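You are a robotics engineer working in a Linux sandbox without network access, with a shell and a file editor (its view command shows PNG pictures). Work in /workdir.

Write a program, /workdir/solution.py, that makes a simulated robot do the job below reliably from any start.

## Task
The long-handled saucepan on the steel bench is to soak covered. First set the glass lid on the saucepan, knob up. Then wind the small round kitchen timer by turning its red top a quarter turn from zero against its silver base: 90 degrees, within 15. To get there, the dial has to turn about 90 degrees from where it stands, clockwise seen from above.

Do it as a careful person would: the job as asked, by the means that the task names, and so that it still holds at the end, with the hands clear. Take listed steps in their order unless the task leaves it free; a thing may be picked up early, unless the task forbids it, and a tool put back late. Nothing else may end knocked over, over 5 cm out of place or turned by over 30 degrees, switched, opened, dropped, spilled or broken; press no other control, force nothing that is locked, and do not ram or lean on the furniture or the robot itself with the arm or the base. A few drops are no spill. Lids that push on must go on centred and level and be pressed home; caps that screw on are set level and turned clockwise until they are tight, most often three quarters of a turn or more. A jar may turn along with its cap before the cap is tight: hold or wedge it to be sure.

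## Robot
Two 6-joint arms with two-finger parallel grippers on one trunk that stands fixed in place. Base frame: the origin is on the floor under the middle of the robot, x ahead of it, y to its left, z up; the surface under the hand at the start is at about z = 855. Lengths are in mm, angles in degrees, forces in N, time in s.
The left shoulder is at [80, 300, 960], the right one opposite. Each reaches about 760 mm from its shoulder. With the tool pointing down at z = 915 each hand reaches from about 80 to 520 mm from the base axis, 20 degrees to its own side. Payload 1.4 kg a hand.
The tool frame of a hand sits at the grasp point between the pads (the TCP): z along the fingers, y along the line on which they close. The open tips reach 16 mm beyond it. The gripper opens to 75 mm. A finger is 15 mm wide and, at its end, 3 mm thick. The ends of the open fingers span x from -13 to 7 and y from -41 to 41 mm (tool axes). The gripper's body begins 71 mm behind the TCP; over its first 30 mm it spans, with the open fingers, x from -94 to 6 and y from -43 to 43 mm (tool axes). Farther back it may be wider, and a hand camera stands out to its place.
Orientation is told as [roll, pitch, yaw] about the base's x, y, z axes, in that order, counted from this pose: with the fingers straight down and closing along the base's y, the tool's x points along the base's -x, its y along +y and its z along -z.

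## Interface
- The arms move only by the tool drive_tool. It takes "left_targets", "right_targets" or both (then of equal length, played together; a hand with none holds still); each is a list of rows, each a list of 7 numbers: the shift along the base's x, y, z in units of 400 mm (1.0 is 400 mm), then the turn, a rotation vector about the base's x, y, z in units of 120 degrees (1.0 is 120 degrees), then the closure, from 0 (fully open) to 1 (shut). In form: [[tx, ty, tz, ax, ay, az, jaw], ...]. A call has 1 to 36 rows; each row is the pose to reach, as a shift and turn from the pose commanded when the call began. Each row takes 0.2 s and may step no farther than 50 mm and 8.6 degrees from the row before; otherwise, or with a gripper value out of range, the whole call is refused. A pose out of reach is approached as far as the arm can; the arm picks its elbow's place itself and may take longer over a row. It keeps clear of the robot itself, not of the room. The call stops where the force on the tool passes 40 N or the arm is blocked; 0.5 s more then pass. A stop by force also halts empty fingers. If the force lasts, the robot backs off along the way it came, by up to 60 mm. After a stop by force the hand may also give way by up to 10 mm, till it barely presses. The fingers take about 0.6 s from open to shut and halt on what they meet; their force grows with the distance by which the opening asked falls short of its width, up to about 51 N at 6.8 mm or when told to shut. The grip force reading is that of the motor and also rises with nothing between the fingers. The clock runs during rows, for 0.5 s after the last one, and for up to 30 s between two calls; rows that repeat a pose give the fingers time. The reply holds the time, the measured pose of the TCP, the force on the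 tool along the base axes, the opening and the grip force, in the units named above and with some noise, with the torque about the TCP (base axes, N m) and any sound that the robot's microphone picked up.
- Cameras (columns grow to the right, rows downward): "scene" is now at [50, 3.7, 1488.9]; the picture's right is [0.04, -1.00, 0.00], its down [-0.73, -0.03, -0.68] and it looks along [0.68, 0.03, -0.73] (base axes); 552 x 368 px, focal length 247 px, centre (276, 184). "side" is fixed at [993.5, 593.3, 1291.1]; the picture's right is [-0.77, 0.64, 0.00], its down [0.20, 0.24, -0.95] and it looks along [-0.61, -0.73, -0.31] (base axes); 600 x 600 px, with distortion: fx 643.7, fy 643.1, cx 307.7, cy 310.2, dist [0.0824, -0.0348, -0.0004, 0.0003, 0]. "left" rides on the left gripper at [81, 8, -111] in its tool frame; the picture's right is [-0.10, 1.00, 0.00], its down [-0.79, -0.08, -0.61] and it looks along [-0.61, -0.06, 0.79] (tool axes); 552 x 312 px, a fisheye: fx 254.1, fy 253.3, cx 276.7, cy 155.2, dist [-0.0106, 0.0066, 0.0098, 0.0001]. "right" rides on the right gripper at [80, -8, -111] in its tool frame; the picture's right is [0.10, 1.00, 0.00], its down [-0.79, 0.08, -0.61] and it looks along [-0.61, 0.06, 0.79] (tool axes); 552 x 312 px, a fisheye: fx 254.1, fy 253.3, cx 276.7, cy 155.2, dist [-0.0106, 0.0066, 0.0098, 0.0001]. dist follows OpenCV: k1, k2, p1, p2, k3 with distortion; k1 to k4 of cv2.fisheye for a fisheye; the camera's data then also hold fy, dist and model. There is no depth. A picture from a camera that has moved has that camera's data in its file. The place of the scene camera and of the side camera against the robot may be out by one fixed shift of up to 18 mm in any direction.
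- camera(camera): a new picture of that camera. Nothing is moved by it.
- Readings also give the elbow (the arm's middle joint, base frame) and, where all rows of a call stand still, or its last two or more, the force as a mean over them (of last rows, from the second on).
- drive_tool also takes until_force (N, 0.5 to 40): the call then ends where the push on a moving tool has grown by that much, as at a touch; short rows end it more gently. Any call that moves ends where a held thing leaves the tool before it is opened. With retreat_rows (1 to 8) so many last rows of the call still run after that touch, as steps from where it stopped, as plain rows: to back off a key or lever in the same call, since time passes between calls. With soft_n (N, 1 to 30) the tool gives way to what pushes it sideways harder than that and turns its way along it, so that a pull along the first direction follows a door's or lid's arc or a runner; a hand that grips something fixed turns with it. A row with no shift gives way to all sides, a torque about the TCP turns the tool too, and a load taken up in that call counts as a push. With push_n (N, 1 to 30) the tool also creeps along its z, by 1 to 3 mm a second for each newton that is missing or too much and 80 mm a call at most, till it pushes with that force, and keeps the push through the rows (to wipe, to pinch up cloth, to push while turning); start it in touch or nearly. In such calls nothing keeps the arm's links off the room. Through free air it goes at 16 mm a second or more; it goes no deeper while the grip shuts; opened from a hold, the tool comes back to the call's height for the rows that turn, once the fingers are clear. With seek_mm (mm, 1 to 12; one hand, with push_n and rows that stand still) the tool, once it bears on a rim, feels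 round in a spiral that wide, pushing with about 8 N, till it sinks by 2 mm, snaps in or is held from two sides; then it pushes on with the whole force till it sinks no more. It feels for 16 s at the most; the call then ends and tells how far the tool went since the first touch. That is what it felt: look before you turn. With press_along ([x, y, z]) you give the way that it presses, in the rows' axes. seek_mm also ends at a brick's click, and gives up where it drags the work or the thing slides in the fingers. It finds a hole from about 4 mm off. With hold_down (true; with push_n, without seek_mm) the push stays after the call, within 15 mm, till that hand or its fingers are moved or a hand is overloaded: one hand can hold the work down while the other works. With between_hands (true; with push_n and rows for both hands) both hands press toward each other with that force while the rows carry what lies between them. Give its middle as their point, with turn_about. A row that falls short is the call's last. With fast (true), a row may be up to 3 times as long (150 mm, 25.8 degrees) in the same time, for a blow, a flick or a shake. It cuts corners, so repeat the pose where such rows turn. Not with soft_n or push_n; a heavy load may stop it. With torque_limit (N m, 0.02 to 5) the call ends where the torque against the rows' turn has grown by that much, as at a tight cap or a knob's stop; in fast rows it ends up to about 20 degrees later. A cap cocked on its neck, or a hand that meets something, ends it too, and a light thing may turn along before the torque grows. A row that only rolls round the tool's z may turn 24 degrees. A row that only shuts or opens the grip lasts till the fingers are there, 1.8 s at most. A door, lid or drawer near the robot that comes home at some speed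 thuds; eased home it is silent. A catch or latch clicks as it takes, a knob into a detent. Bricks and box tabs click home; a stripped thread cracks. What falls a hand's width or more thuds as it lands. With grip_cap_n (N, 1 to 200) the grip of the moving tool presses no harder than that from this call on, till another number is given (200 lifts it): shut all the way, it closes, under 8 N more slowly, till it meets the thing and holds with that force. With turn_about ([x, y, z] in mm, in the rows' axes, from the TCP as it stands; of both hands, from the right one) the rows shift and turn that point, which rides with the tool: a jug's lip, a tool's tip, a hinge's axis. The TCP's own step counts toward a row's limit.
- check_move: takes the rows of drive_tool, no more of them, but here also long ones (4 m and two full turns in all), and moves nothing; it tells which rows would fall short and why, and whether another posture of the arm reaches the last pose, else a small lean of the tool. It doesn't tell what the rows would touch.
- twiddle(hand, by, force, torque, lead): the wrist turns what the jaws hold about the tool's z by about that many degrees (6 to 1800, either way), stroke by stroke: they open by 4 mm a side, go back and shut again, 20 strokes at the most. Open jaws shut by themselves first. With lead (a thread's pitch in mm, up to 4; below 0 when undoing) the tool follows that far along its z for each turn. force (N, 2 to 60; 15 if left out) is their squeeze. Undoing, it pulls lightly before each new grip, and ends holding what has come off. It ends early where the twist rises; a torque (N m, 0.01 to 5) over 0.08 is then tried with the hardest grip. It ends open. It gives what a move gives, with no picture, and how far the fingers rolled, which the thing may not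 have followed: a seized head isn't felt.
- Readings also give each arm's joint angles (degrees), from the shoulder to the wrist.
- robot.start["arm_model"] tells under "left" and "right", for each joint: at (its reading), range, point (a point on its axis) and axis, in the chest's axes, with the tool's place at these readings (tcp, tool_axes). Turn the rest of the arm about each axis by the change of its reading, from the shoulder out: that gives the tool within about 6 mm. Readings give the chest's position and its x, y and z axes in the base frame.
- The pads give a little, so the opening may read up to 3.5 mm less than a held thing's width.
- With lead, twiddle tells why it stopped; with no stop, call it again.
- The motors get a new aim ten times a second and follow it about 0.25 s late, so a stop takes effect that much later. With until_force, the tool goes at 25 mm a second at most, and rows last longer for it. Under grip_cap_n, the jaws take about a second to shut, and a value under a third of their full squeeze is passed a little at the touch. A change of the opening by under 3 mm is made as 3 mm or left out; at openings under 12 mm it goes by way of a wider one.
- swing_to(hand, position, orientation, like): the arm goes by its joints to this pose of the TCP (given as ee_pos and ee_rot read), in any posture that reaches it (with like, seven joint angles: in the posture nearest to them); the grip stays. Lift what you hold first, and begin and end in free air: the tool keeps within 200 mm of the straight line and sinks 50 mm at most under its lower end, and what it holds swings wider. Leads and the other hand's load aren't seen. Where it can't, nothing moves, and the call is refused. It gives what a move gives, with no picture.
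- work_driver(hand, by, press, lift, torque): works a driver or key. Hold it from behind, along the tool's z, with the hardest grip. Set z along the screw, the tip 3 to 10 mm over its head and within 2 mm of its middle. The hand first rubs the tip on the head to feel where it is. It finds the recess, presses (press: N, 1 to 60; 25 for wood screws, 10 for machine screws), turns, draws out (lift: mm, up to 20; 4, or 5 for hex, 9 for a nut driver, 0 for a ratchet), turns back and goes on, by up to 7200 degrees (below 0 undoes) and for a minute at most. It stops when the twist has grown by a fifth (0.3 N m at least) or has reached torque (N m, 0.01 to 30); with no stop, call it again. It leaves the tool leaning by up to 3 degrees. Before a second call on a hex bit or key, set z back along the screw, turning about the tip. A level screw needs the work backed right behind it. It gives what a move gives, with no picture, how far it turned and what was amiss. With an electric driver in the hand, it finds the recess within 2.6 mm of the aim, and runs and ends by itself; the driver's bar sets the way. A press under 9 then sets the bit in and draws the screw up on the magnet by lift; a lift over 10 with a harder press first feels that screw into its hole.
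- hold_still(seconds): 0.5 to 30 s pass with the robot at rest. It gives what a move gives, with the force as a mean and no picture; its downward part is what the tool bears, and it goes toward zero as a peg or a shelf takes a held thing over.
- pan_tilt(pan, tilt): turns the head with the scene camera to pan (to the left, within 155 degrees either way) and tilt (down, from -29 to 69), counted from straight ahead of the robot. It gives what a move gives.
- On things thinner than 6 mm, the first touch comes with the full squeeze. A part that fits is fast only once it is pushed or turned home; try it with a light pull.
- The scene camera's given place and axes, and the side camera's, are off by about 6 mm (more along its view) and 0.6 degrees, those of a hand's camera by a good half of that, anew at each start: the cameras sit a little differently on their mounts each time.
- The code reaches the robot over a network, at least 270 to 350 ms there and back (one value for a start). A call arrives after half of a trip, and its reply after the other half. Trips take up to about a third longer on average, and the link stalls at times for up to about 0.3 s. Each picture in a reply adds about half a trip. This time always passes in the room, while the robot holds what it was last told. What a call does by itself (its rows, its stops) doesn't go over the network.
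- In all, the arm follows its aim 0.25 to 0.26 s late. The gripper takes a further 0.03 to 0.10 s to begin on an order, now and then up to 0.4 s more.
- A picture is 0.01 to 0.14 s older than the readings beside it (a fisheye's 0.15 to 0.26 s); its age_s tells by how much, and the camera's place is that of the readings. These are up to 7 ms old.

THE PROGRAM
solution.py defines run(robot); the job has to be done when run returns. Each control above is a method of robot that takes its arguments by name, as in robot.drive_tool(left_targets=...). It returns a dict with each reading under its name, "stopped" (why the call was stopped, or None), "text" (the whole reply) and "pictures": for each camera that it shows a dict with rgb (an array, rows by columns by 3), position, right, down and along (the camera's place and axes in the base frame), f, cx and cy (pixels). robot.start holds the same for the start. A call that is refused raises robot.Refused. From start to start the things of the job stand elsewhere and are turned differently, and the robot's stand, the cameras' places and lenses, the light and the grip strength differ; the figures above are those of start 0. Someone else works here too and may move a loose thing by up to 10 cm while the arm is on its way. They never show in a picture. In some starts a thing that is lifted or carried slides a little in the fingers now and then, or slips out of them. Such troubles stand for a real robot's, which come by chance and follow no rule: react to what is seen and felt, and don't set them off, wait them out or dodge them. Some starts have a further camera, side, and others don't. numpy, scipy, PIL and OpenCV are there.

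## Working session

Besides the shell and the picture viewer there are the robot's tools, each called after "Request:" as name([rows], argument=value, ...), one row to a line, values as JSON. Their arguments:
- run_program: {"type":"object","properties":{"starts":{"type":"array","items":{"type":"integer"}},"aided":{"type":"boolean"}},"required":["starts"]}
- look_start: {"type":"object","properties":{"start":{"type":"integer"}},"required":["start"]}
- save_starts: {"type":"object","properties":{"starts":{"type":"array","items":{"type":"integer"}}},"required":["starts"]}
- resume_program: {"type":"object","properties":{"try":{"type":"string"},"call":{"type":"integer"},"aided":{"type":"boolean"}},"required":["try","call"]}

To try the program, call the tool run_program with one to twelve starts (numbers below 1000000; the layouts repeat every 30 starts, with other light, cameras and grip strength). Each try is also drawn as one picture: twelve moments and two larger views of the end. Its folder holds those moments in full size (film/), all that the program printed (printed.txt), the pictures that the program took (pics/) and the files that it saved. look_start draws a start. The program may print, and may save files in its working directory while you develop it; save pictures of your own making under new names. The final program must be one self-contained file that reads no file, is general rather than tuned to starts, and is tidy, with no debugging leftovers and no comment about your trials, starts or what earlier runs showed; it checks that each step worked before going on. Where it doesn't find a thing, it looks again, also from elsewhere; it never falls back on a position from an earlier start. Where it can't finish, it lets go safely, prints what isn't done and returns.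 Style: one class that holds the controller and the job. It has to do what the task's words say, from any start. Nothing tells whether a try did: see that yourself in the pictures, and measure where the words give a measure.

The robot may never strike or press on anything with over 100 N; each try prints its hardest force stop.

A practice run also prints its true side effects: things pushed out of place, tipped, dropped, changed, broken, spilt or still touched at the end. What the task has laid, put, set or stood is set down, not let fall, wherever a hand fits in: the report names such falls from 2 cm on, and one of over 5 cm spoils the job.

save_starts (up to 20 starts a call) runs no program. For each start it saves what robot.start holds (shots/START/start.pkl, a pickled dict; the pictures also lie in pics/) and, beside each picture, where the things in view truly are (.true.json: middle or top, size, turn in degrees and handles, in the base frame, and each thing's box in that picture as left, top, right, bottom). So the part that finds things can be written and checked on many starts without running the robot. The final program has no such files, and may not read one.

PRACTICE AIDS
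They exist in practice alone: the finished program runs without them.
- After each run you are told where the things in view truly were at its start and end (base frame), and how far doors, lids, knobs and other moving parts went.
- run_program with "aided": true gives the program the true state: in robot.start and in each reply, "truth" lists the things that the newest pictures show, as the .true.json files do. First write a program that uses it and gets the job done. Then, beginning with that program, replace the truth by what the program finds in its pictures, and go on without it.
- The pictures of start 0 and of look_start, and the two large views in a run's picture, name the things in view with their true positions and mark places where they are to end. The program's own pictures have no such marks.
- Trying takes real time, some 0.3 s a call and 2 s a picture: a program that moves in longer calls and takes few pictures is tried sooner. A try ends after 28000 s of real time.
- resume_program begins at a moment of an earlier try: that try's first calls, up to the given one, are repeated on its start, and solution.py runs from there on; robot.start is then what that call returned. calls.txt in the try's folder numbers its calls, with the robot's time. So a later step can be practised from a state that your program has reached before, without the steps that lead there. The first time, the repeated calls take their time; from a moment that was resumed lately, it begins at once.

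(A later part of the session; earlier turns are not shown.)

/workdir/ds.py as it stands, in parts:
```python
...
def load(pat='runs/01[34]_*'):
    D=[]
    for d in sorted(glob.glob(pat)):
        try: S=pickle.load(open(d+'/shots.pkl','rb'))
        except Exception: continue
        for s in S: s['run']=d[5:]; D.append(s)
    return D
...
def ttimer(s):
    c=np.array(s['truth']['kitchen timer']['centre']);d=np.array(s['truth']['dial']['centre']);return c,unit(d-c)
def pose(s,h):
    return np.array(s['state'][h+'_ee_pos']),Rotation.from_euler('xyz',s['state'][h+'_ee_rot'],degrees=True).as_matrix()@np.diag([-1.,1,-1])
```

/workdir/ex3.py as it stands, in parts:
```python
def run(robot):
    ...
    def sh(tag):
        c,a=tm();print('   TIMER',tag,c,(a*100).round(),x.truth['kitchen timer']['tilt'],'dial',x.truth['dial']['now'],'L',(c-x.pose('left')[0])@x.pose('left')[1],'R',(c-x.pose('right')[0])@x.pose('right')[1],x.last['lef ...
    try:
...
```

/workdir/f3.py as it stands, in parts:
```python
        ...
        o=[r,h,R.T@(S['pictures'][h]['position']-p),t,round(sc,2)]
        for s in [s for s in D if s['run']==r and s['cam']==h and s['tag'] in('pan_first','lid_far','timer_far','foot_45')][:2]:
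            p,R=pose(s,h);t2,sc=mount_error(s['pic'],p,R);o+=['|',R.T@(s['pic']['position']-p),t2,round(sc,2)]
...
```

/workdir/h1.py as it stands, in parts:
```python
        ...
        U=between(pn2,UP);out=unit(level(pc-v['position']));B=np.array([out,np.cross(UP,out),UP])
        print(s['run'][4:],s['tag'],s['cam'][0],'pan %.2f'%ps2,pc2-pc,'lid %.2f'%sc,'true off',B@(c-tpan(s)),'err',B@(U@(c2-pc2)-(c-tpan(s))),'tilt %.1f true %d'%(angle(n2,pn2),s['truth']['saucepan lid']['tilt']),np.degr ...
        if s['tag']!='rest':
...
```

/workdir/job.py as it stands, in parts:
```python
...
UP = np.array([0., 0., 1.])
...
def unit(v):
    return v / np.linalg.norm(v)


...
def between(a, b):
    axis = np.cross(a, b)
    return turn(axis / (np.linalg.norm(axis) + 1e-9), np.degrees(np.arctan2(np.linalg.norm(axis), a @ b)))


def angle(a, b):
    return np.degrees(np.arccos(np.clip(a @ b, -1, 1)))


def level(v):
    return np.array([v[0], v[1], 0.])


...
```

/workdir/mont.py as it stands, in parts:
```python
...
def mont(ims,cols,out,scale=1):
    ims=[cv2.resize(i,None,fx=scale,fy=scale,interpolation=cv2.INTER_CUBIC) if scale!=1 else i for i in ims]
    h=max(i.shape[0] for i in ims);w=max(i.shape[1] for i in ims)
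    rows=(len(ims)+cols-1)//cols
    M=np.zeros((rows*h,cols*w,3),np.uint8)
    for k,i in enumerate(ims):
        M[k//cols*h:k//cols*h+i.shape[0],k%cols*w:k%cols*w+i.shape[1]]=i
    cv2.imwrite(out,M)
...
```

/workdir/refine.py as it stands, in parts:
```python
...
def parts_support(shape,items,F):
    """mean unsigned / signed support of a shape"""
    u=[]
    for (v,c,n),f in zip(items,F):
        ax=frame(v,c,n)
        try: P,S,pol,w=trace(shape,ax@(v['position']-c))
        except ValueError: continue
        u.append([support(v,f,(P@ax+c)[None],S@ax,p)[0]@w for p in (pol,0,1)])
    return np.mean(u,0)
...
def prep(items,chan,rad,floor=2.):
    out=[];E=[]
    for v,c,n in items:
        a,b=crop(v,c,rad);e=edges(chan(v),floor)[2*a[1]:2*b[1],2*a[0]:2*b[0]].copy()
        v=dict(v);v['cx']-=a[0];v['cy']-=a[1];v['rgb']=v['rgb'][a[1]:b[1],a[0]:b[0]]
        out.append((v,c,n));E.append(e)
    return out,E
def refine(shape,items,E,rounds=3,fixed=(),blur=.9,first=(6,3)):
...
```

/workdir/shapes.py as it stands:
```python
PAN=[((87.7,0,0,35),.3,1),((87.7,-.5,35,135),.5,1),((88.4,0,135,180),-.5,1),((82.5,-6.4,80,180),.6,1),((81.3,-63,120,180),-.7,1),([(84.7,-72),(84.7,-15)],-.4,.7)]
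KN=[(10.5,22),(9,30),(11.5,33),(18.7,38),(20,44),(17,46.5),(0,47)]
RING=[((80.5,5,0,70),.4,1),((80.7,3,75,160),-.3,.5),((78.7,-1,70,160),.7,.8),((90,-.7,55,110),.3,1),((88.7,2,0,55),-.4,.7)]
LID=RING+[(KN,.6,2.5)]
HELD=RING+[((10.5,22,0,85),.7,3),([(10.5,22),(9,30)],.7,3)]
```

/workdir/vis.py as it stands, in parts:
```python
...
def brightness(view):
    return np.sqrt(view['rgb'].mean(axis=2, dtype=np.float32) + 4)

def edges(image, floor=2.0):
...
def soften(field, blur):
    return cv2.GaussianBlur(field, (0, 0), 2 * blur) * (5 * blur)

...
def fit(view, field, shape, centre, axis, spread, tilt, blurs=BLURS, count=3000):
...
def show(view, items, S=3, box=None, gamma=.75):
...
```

View /workdir/v/a.png

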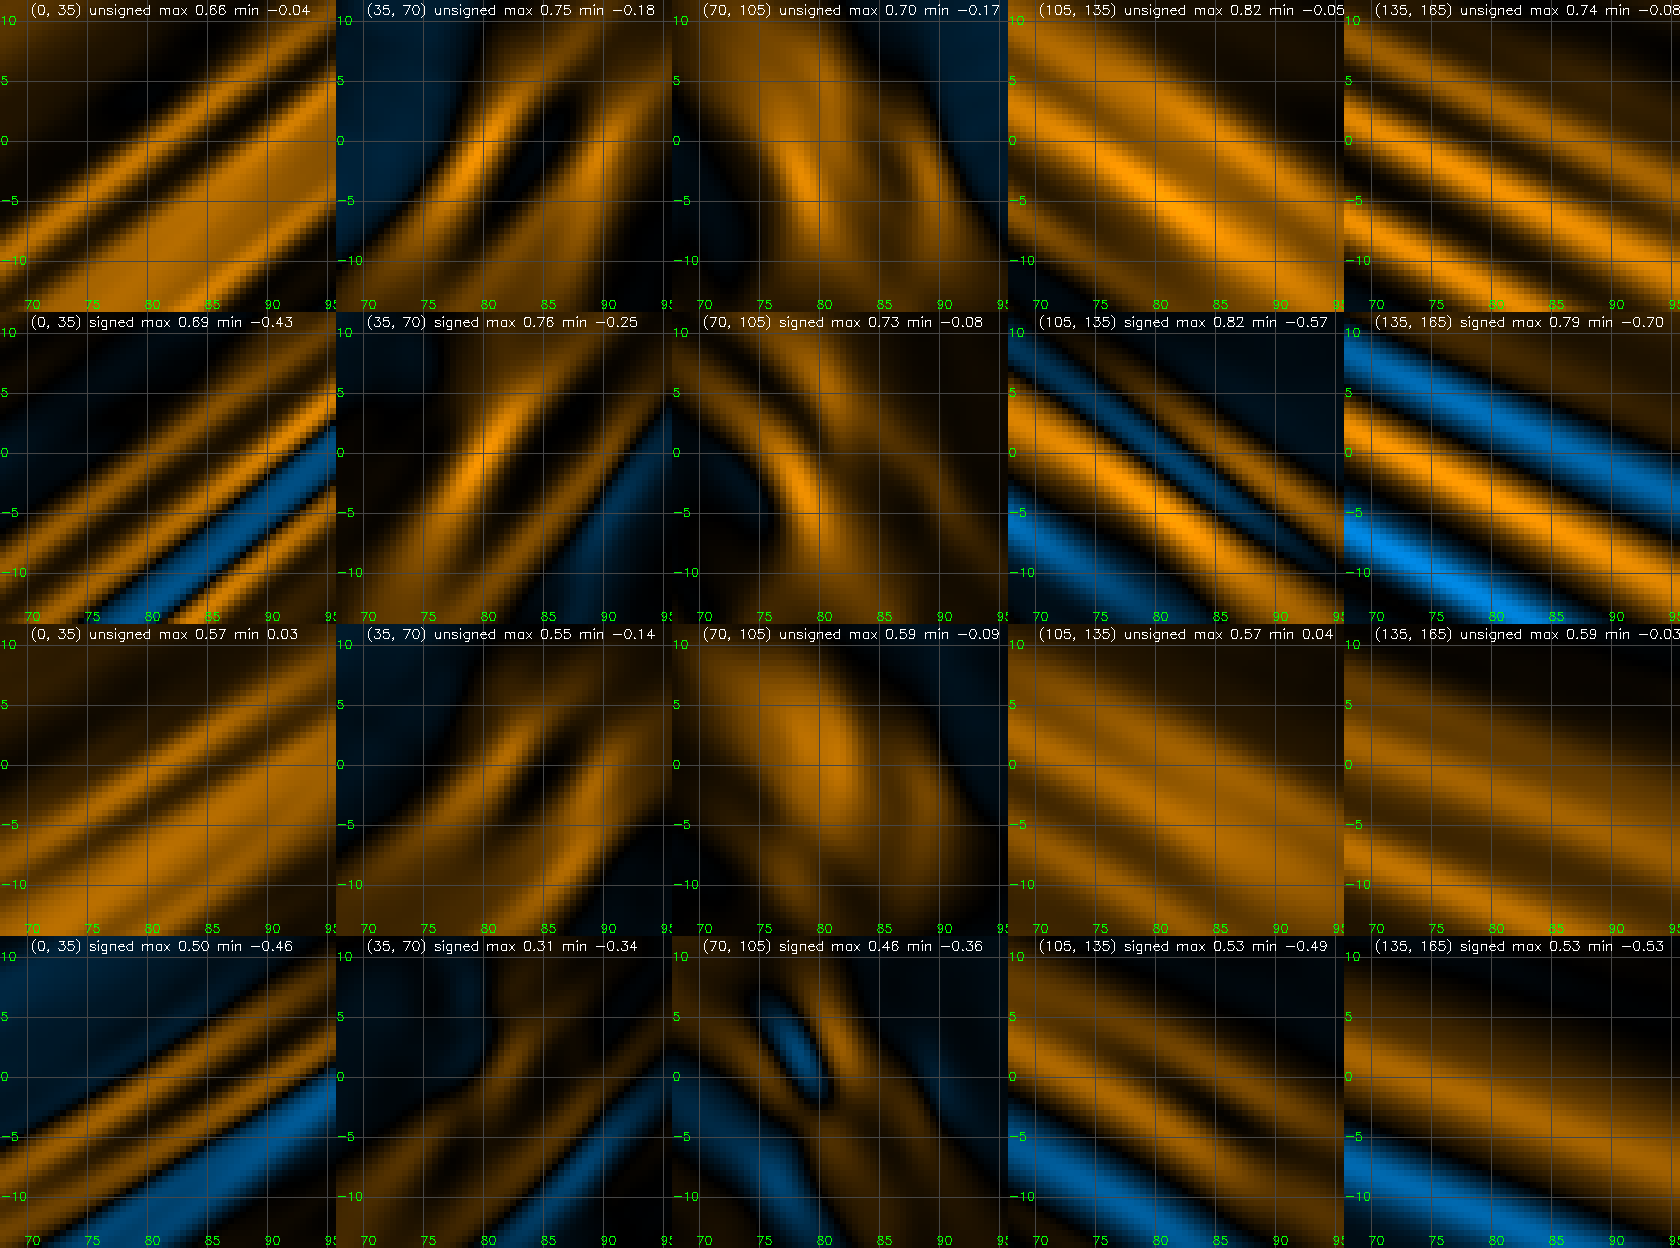

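View /workdir/v/b.png

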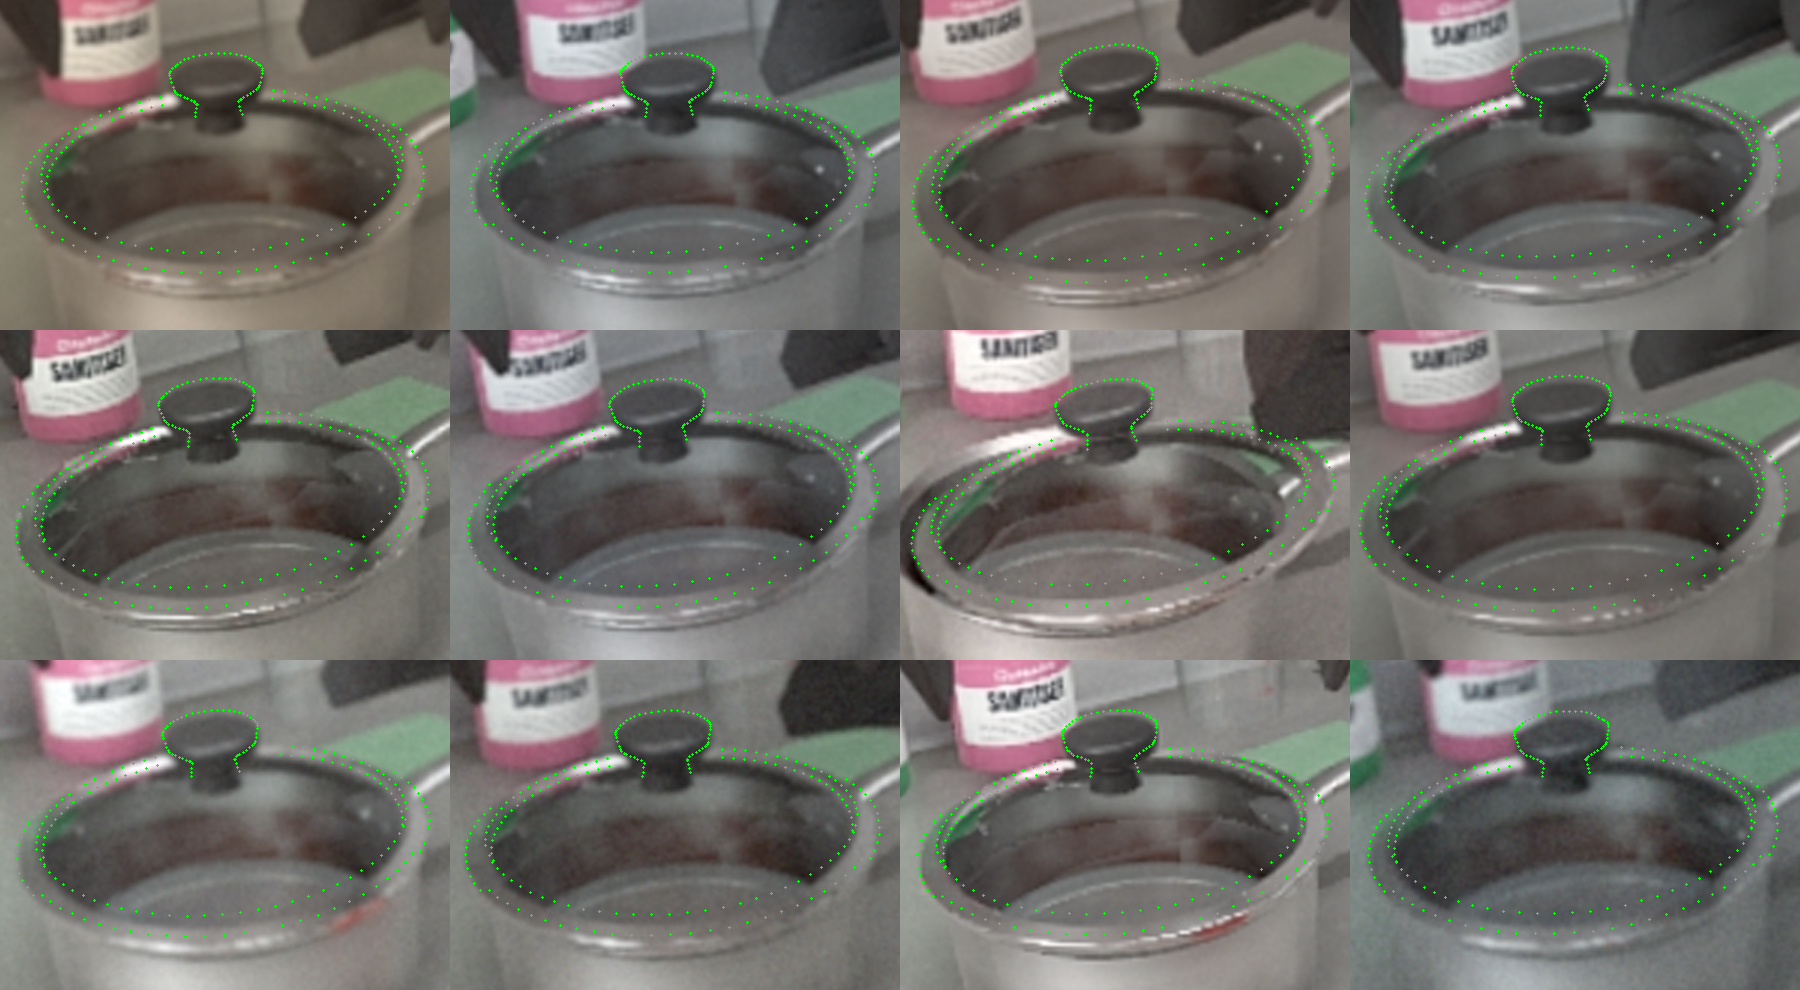

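```bash
cd /workdir; cat > h3.py <<'E'
from refine import *
from shapes import *
from job import between,angle
T=pickle.load(open('v/truelid.pkl','rb'))
R=pickle.load(open('v/lidfits2.pkl','rb'))
KN=[(10.5,21),(9,30),(11.5,33),(18.7,38),(20,44),(17,46.5),(0,47)]
LID=[((80,1,0,70),.4,1),((80.5,1,90,160),-.3,.5),((78.5,-3.5,70,160),.7,.8),((89.5,-3,45,110),.2,1),((89,-6,0,55),-.4,.7),((79,-11.5,110,165),-.6,.6),(KN,.6,2.5),((10.5,21,0,80),.6,2)]
shape=[[np.array(p,float),a,b] for p,a,b in LID]
fixed,Ef=prep([(s['pic'],c,n) for s,c,n,_,_ in T if s['tag']=='rest' and s['truth']['saucepan lid']['tilt']==0],brightness,100)
R=[r for r in R if r[0]['tag'] in('lid_far','lid_mid')]
free,E=prep([(s['pic'],c,n) for s,c,n in R],brightness,100)
F=[soften(e,.9) for e in Ef*2+E]
for it in range(4):
    sc=[]
    for k,((v,c,n),e) in enumerate(zip(free,E)):
        c,n,s=fit(v,e,shape,c,n,*((4,2) if it<2 else (2,1)),blurs=(2,2,1.5,1.5,1,1,.8,.8,.8),count=1500);free[k]=(v,c,n);sc.append(s)
    print(it,np.mean(sc).round(3),np.min(sc).round(3));items=fixed*2+free
    for k,part in enumerate(shape):
        p=part[0];idx=[(0,),(1,)] if p.ndim==1 else [(i,j) for i in range(len(p)) for j in (0,1) if p[i,0]>0 or j]
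        best=parts_support([part],items,F)[0]
        for step in(1,.5,.25):
            for ix in idx*2:
                for d in(step,-step):
                    p[ix]+=d;s=parts_support([part],items,F)[0]
                    if s>best+(2e-3 if p.ndim>1 else 0):best=s;break
                    p[ix]-=d
for part in shape:
    print(part[0].tolist(),part[1:],parts_support([part],fixed,F[:len(fixed)]).round(2).tolist(),*[parts_support([part],[free[k] for k in ix],[F[2*len(fixed)+k] for k in ix]).round(2).tolist() for ix in [[k for k,r in enumerate(R) if r[0]['tag']==t] for t in('lid_far','lid_mid')]])
mont([show(v,[(shape,c,n)],S=2.) for v,c,n in free[:12]],4,'v/a.png')
E
time python3 h3.py
```

```text
0 0.435 0.319
1 0.519 0.342
2 0.583 0.338
3 0.616 0.369
[81.0, 1.25, 0.0, 70.0] [0.4, 1] [0.56, 0.57, 0.55] [0.73, 0.77, 0.68] [0.5, 0.57, 0.38]
[80.75, 1.75, 90.0, 160.0] [-0.3, 0.5] [0.47, 0.57, -0.23] [0.53, 0.57, -0.42] [0.26, 0.5, 0.3]
[78.75, -2.25, 70.0, 160.0] [0.7, 0.8] [0.73, 0.75, 0.72] [0.8, 0.78, 0.8] [0.45, 0.51, 0.43]
[89.25, -1.75, 45.0, 110.0] [0.2, 1] [0.49, 0.54, 0.28] [0.67, 0.74, 0.41] [0.66, 0.71, 0.47]
[87.75, -5.25, 0.0, 55.0] [-0.4, 0.7] [0.39, 0.54, -0.15] [0.59, 0.61, -0.56] [0.56, 0.6, -0.5]
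[78.0, -11.5, 110.0, 165.0] [-0.6, 0.6] [0.56, 0.55, -0.56] [0.54, 0.55, -0.53] [0.7, 0.74, -0.67]
[[10.0, 22.0], [9.5, 29.0], [14.5, 32.75], [19.7, 36.5], [19.75, 43.0], [13.0, 45.5], [0.0, 46.5]] [0.6, 2.5] [0.63, 0.56, 0.67] [0.73, 0.7, 0.76] [0.8, 0.76, 0.84]
[11.0, 19.25, 0.0, 80.0] [0.6, 2] [0.84, 0.79, 0.87] [0.86, 0.86, 0.87] [0.63, 0.58, 0.67]
real	1m54.406s
user	1m45.196s
sys	0m4.246s
```

View /workdir/v/a.png

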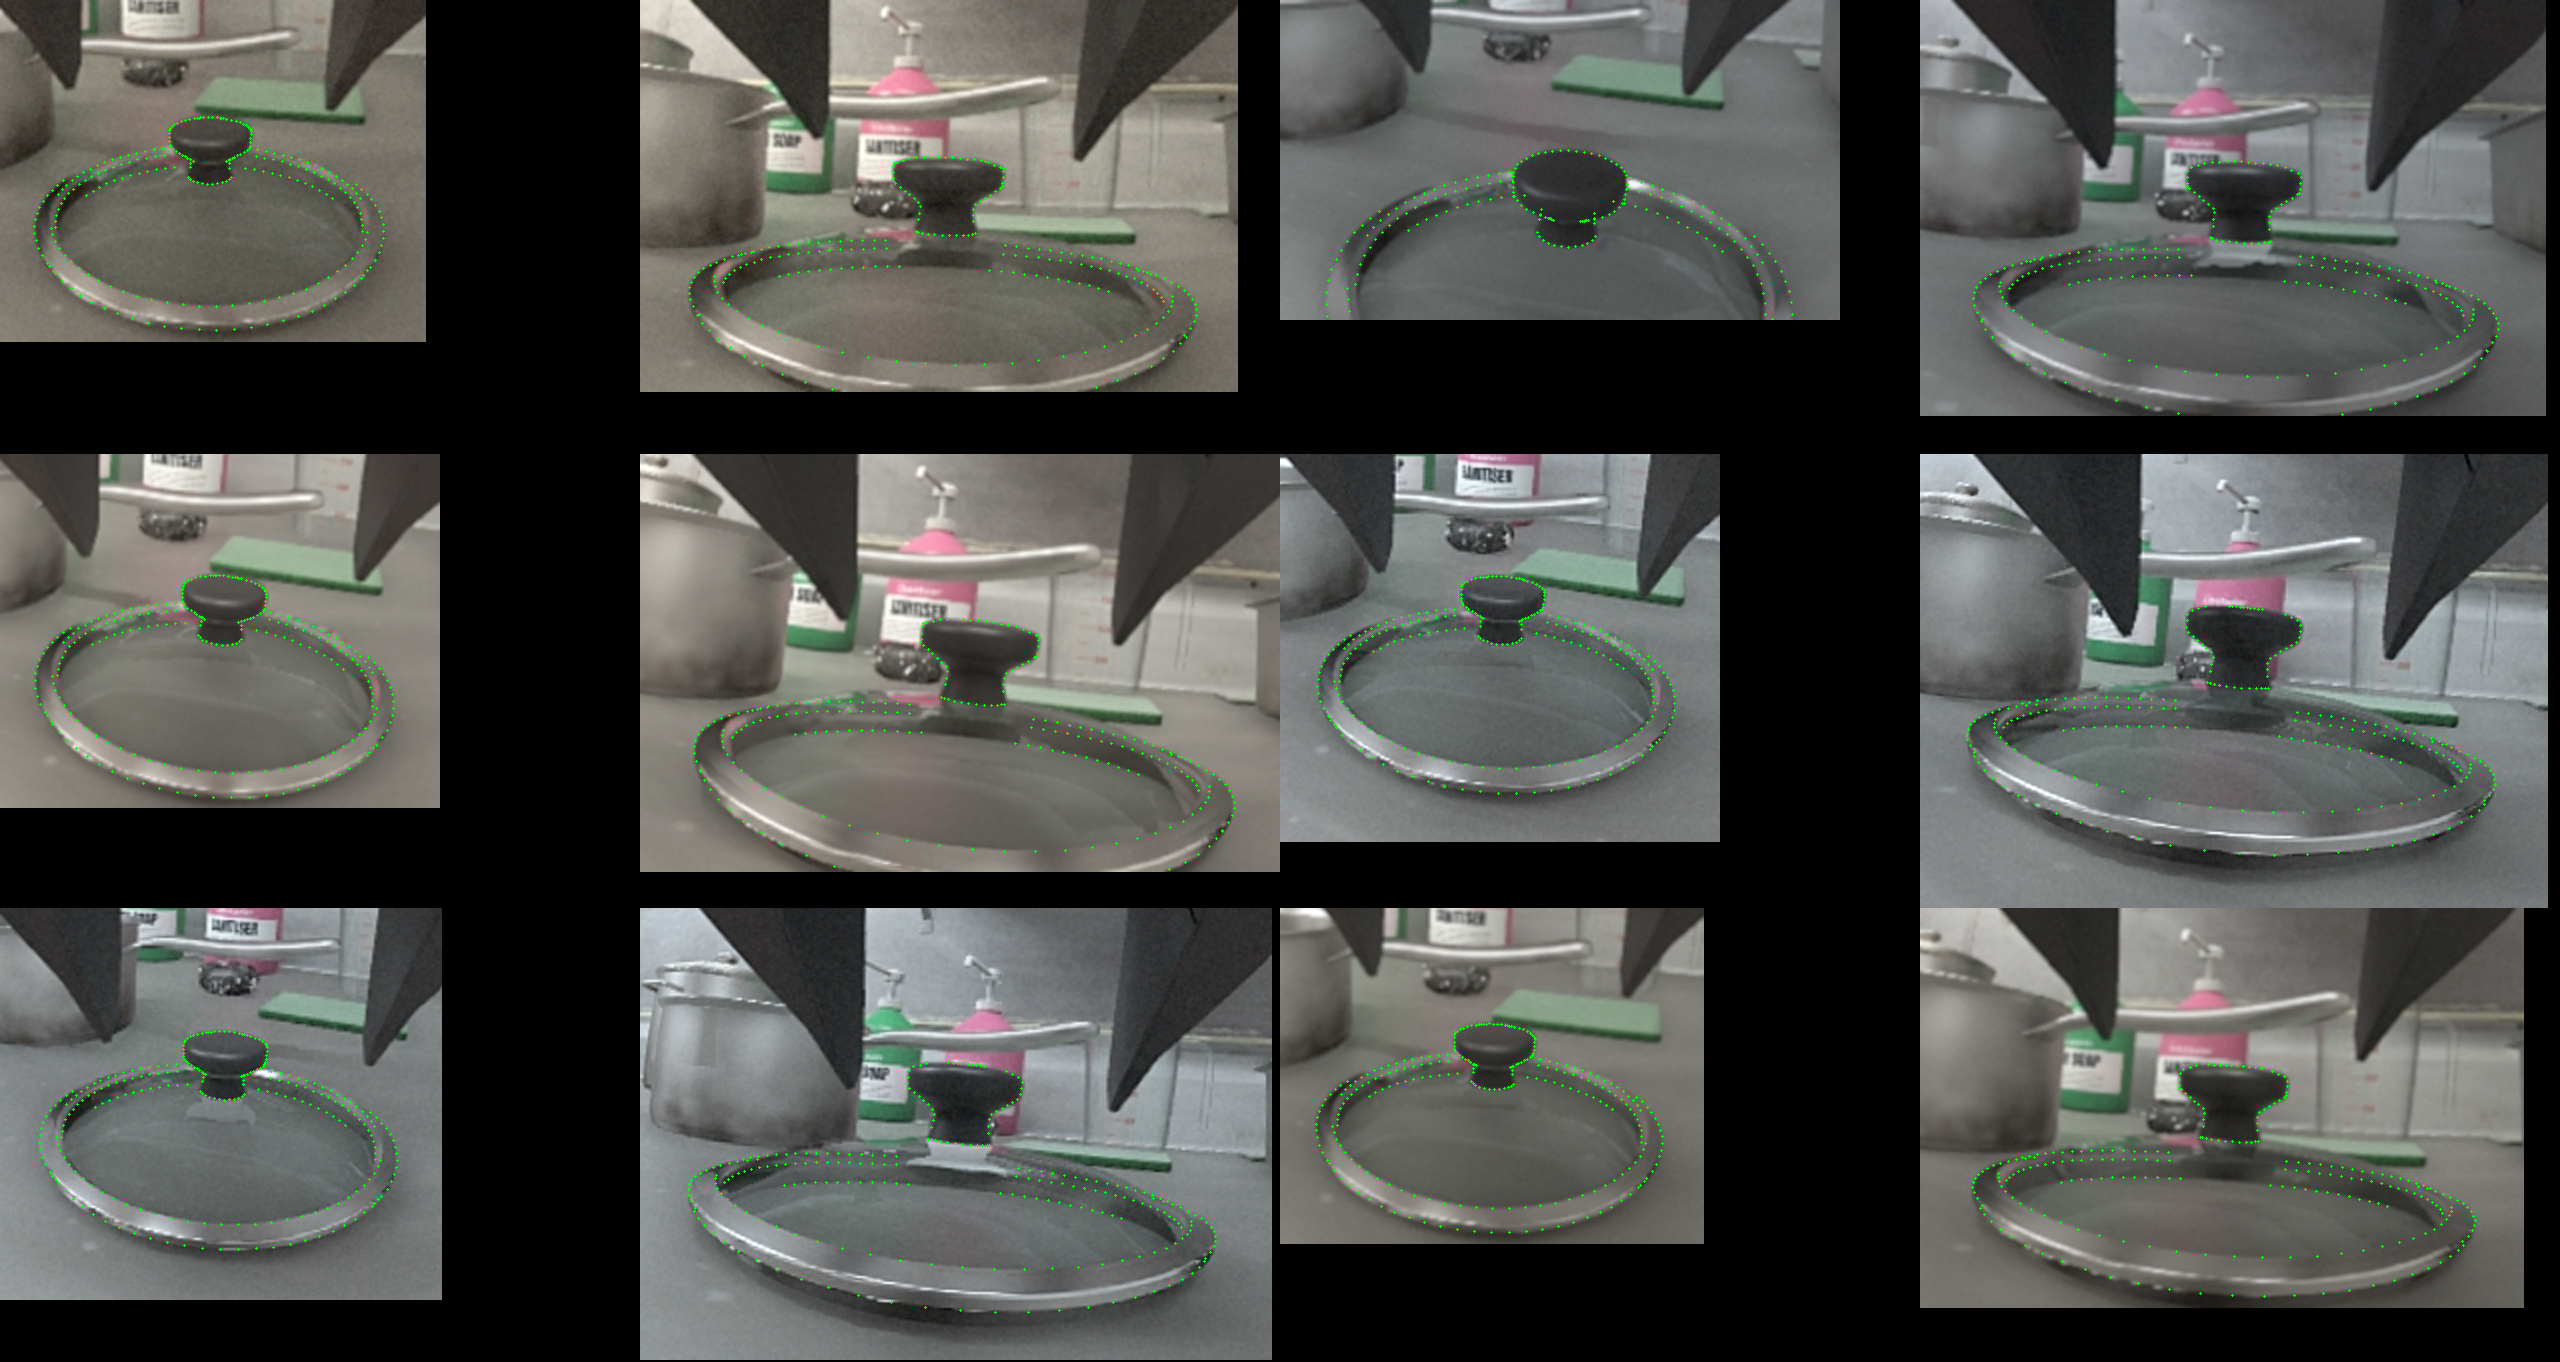

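```bash
cd /workdir; cat > shapes.py <<'E'
PAN=[((87.7,0,0,35),.3,1),((87.7,-.5,35,135),.5,1),((88.4,0,135,180),-.5,1),((82.5,-6.4,80,180),.6,1),((81.3,-63,120,180),-.7,1),([(84.7,-72),(84.7,-15)],-.4,.7)]
KN=[(11,19.3),(9.5,29),(19.7,36.5),(19.7,43),(14,45.5),(0,46.5)]
RING=[((81,1.3,0,70),.3,1),((80.7,1.7,90,160),0,.5),((78.7,-2.3,70,160),.7,.8),((89.3,-1.8,45,110),.1,1),((87.7,-5.3,0,55),-.4,.7),((78,-11.5,110,165),-.6,.6),((11,19.3,0,80),.6,2)]
LID=RING+[(KN,.6,2.5)]
HELD=RING+[(KN[:2],.6,2.5)]
E
cat > h4.py <<'E'
from refine import *
from shapes import *
from job import between,angle
T=pickle.load(open('v/truelid.pkl','rb'))
rng=np.random.default_rng(1);H=[];ER=[]
for s,c,n,pc,pn in T:
    v=s['pic'];e=edges(brightness(v));p,Rr=pose(s,'right')
    if s['tag']=='rest': sh=LID;c2,n2,sc=fit(v,e,sh,pc+6*pn,pn,[12,12,4],4)
    else: sh=HELD;c2,n2,sc=fit(v,e,sh,p-41*UP,UP,15,5)
    out=unit(level(pc-v['position']));B=np.array([out,np.cross(UP,out),UP])@between(pn,UP)
    er=np.r_[B@(c2-c),angle(n2,pn)-s['truth']['saucepan lid']['tilt'],np.degrees(B@(n2-n))[:2],sc]
    if s['tag']=='rest': print(s['run'],'tilt %.1f true %d'%(angle(n2,pn),s['truth']['saucepan lid']['tilt']),'h %.1f'%((c2-pc)@pn),er[:6],round(sc,2))
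    else:
        H.append((s,c2,n2));ER.append(er)
        if abs(er[:3]).max()>3.5 or abs(er[3])>1.5: print('   hover',s['run'],s['n'],er[:6],round(sc,2))
ER=np.array(ER);print('hover mean',ER.mean(0).round(2).tolist(),'std',ER.std(0).round(2).tolist(),ER[:,6].min())
items,E=prep([(s['pic'],c,n) for s,c,n in H],brightness,100);F=[soften(e,.9) for e in E]
print([parts_support([p],items,F).round(2).tolist() for p in HELD])
E
time python3 h4.py
```

```text
013_start0 tilt 0.6 true 0 h 4.4 [ 0.2 -0.6 -0.6  0.6 -0.6 -0.2] 0.6
013_start1 tilt 0.5 true 0 h 3.9 [ 1.4 -0.7 -1.1  0.5 -0.5 -0.1] 0.66
013_start2 tilt 0.6 true 0 h 4.0 [ 0.4  0.1 -1.   0.6 -0.4 -0.4] 0.66
013_start3 tilt 0.6 true 0 h 3.6 [ 0.5 -0.3 -1.4  0.6 -0.5 -0.4] 0.66
013_start4 tilt 0.8 true 0 h 4.5 [ 0.3  0.6 -0.5  0.8 -0.4 -0.7] 0.66
013_start5 tilt 0.8 true 0 h 4.2 [ 1.1  0.7 -0.8  0.8 -0.7 -0.5] 0.61
   hover 014_start11 27 [-1.6 -0.1 -7.5 -0.4 -0.3  0.7] 0.61
   hover 014_start11 33 [-1.3  0.6 -6.1 -0.1 -0.7  0.7] 0.54
014_start11 tilt 7.7 true 8 h 7.9 [ 1.2  0.2 -0.5 -0.3 -1.6  0.5] 0.59
   hover 014_start12 36 [ 0.8  0.2  4.   0.9 -0.8 -0.5] 0.58
014_start12 tilt 0.5 true 0 h 4.0 [ 0.5  0.3 -1.   0.5 -0.5 -0.2] 0.67
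014_start15 tilt 0.7 true 0 h 4.3 [-0.4  0.1 -0.7  0.7 -0.4 -0.6] 0.58
014_start17 tilt 0.6 true 0 h 4.7 [ 0.3  0.6 -0.3  0.6 -0.1 -0.5] 0.56
   hover 014_start20 32 [ 1.3  1.2  4.2 -1.  -0.3 -0.9] 0.6
014_start20 tilt 0.7 true 0 h 3.5 [ 2.   0.2 -1.5  0.7 -0.7 -0.2] 0.74
   hover 014_start25 25 [-3.6 -0.8 -0.9 -0.7 -1.8 -0.9] 0.36
014_start25 tilt 0.3 true 0 h 3.9 [ 0.   0.6 -1.1  0.3 -0.3  0. ] 0.58
014_start26 tilt 2.9 true 3 h 6.6 [ 0.8  0.  -0.4 -0.1  0.2 -0.2] 0.65
   hover 014_start6 28 [-2.2 -1.5 -9.4  0.6  1.3  0.1] 0.51
014_start6 tilt 0.5 true 0 h 4.6 [ 0.2  0.3 -0.4  0.5 -0.2 -0.5] 0.63
014_start9 tilt 0.4 true 0 h 3.9 [ 0.6  0.2 -1.1  0.4 -0.4 -0.1] 0.63
hover mean [-0.04, -0.23, -1.1, 0.21, -0.64, -0.06, 0.55] std [1.24, 0.67, 2.16, 0.53, 0.85, 0.85, 0.07] 0.36158812032854554
[[0.66, 0.71, 0.54], [0.54, 0.54, 0.02], [0.58, 0.66, 0.54], [0.53, 0.58, 0.06], [0.52, 0.54, -0.48], [0.76, 0.75, -0.77], [0.67, 0.6, 0.72], [0.48, 0.35, 0.56]]
real	0m44.411s
user	0m41.705s
sys	0m2.125s
```

```bash
cd /workdir; cat >> vis.py <<'E'

def paleness(view):
    root = np.sqrt(view['rgb'].astype(np.float32) + 4)
    return root[..., 1] - 0.6 * root[..., 0]
E
cat > t2.py <<'E'
from refine import *
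D=pickle.load(open('v/D.pkl','rb'))
TIM=[([(31,-8),(31,0),(27,5),(0,6.5)],.8,1),((31,-8,0,75),.8,1.3),((31,-21,0,70),-.6,1),((30,-56,0,60),0,.4),([(31,-54),(31,-23)],0,.4)]
S=[s for s in D if s['tag'] in('timer_far','timer_mid','timer_near','timer_held')][::1]
items=[]
for s in S:
    v=s['pic'];c,a=ttimer(s);c,n,sc=fit(v,edges(paleness(v)),TIM,c+39*a,a,12,3);items.append((v,c,n))
items,E=prep(items,paleness,65)
shape,items=refine(TIM,items,E,fixed={(1,0),(1,1)},first=(3,2),rounds=4)
for s,(v,c,n) in zip(S,items):
    p,R=pose(s,'left')
    if s['tag']=='timer_held':print(s['run'],s['tag'],c-ttimer(s)[0]-39*UP,np.degrees(n[:2]),'in tool',R.T@(c-p),s['state']['left_width'])
mont([show(v,[(shape,c,n)],S=2.) for v,c,n in items[:32:2]+items[1:32:4]],6,'v/a.png')
E
time python3 t2.py
```

```text
round 0 score 0.750 min 0.563
round 1 score 0.860 min 0.676
round 2 score 0.863 min 0.689
round 3 score 0.862 min 0.687
[[32.0, -9.0], [30.0, 0.0], [27.0, 5.0], [0.0, 6.5]] [0.8, 1] [0.93, 0.91, 0.94]
[31.0, -8.0, 0.0, 75.0] [0.8, 1.3] [1.01, 1.0, 1.01]
[30.75, -22.0, 0.0, 70.0] [-0.6, 1] [0.93, 0.93, -0.94]
[28.5, -54.75, 0.0, 60.0] [0, 0.4] [0.33, 0.33, -0.06]
[[30.75, -54.0], [31.25, -21.0]] [0, 0.4] [0.51, 0.51, 0.27]
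013_start0 timer_held [ 6.6 -5.1 -2. ] [ 3.6 -2.3] in tool [-4.9 -0.5  4.5] 61.0
013_start1 timer_held [ 6.  -2.7 -4.3] [ 4.8 -3.3] in tool [-5.4 -0.6  5.5] 61.0
013_start2 timer_held [ 4.7 -2.6 -3.7] [4.8 0.6] in tool [-3.7  0.5  3.9] 61.1
013_start3 timer_held [ 5.3 -1.5 -3.9] [5.3 0.3] in tool [-4.1 -0.1  6.5] 60.9
013_start4 timer_held [ 5.  -1.3 -4.1] [5.3 0.5] in tool [-4.7  0.6  3.9] 61.1
013_start5 timer_held [ 4.4  1.1 -7.7] [ 7.1 -1.5] in tool [-0.3  0.1  8.7] 60.8
014_start11 timer_held [5.7 1.4 1.9] [ 1.6 -0.1] in tool [-7.8  0.1 -1.1] 61.3
014_start12 timer_held [ 6.1  1.9 -8.7] [ 7.4 -3.1] in tool [-0.  -0.3  9.6] 60.9
014_start14 timer_held [  5.7   4.8 -10.3] [ 8.2 -3.6] in tool [ 1.4  0.3 10.5] 60.5
014_start15 timer_held [ 6.1  3.8 -9. ] [ 7.9 -4.8] in tool [ 1.  -0.   9.1] 60.8
014_start15 timer_held [ 6.4  3.7 -9. ] [ 8.2 -4.6] in tool [1.4 0.1 7.3] 60.8
014_start17 timer_held [ 5.5 -1.4 -3.2] [ 4.6 -1. ] in tool [-3.4 -0.2  4.5] 60.9
014_start20 timer_held [ 3.1 -4.4 -0.6] [ 4.1 -0.2] in tool [-5.   0.6  0.7] 61.2
014_start25 timer_held [  6.4   3.7 -10.5] [ 7.4 -5.1] in tool [ 1.  -0.3 10.4] 60.5
014_start26 timer_held [ 5.4 -2.5  1.1] [3.5 0.7] in tool [-6.8  0.1  0.2] 61.0
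014_start6 timer_held [ 4.3 -1.9 -0.4] [ 3.9 -1.7] in tool [-3.4 -0.2  2.4] 61.0
014_start9 timer_held [ 5.7 -0.6 -5.9] [ 5.8 -3. ] in tool [-3.1 -0.8  7.5] 61.0
real	1m43.013s
user	1m34.352s
sys	0m4.455s
```

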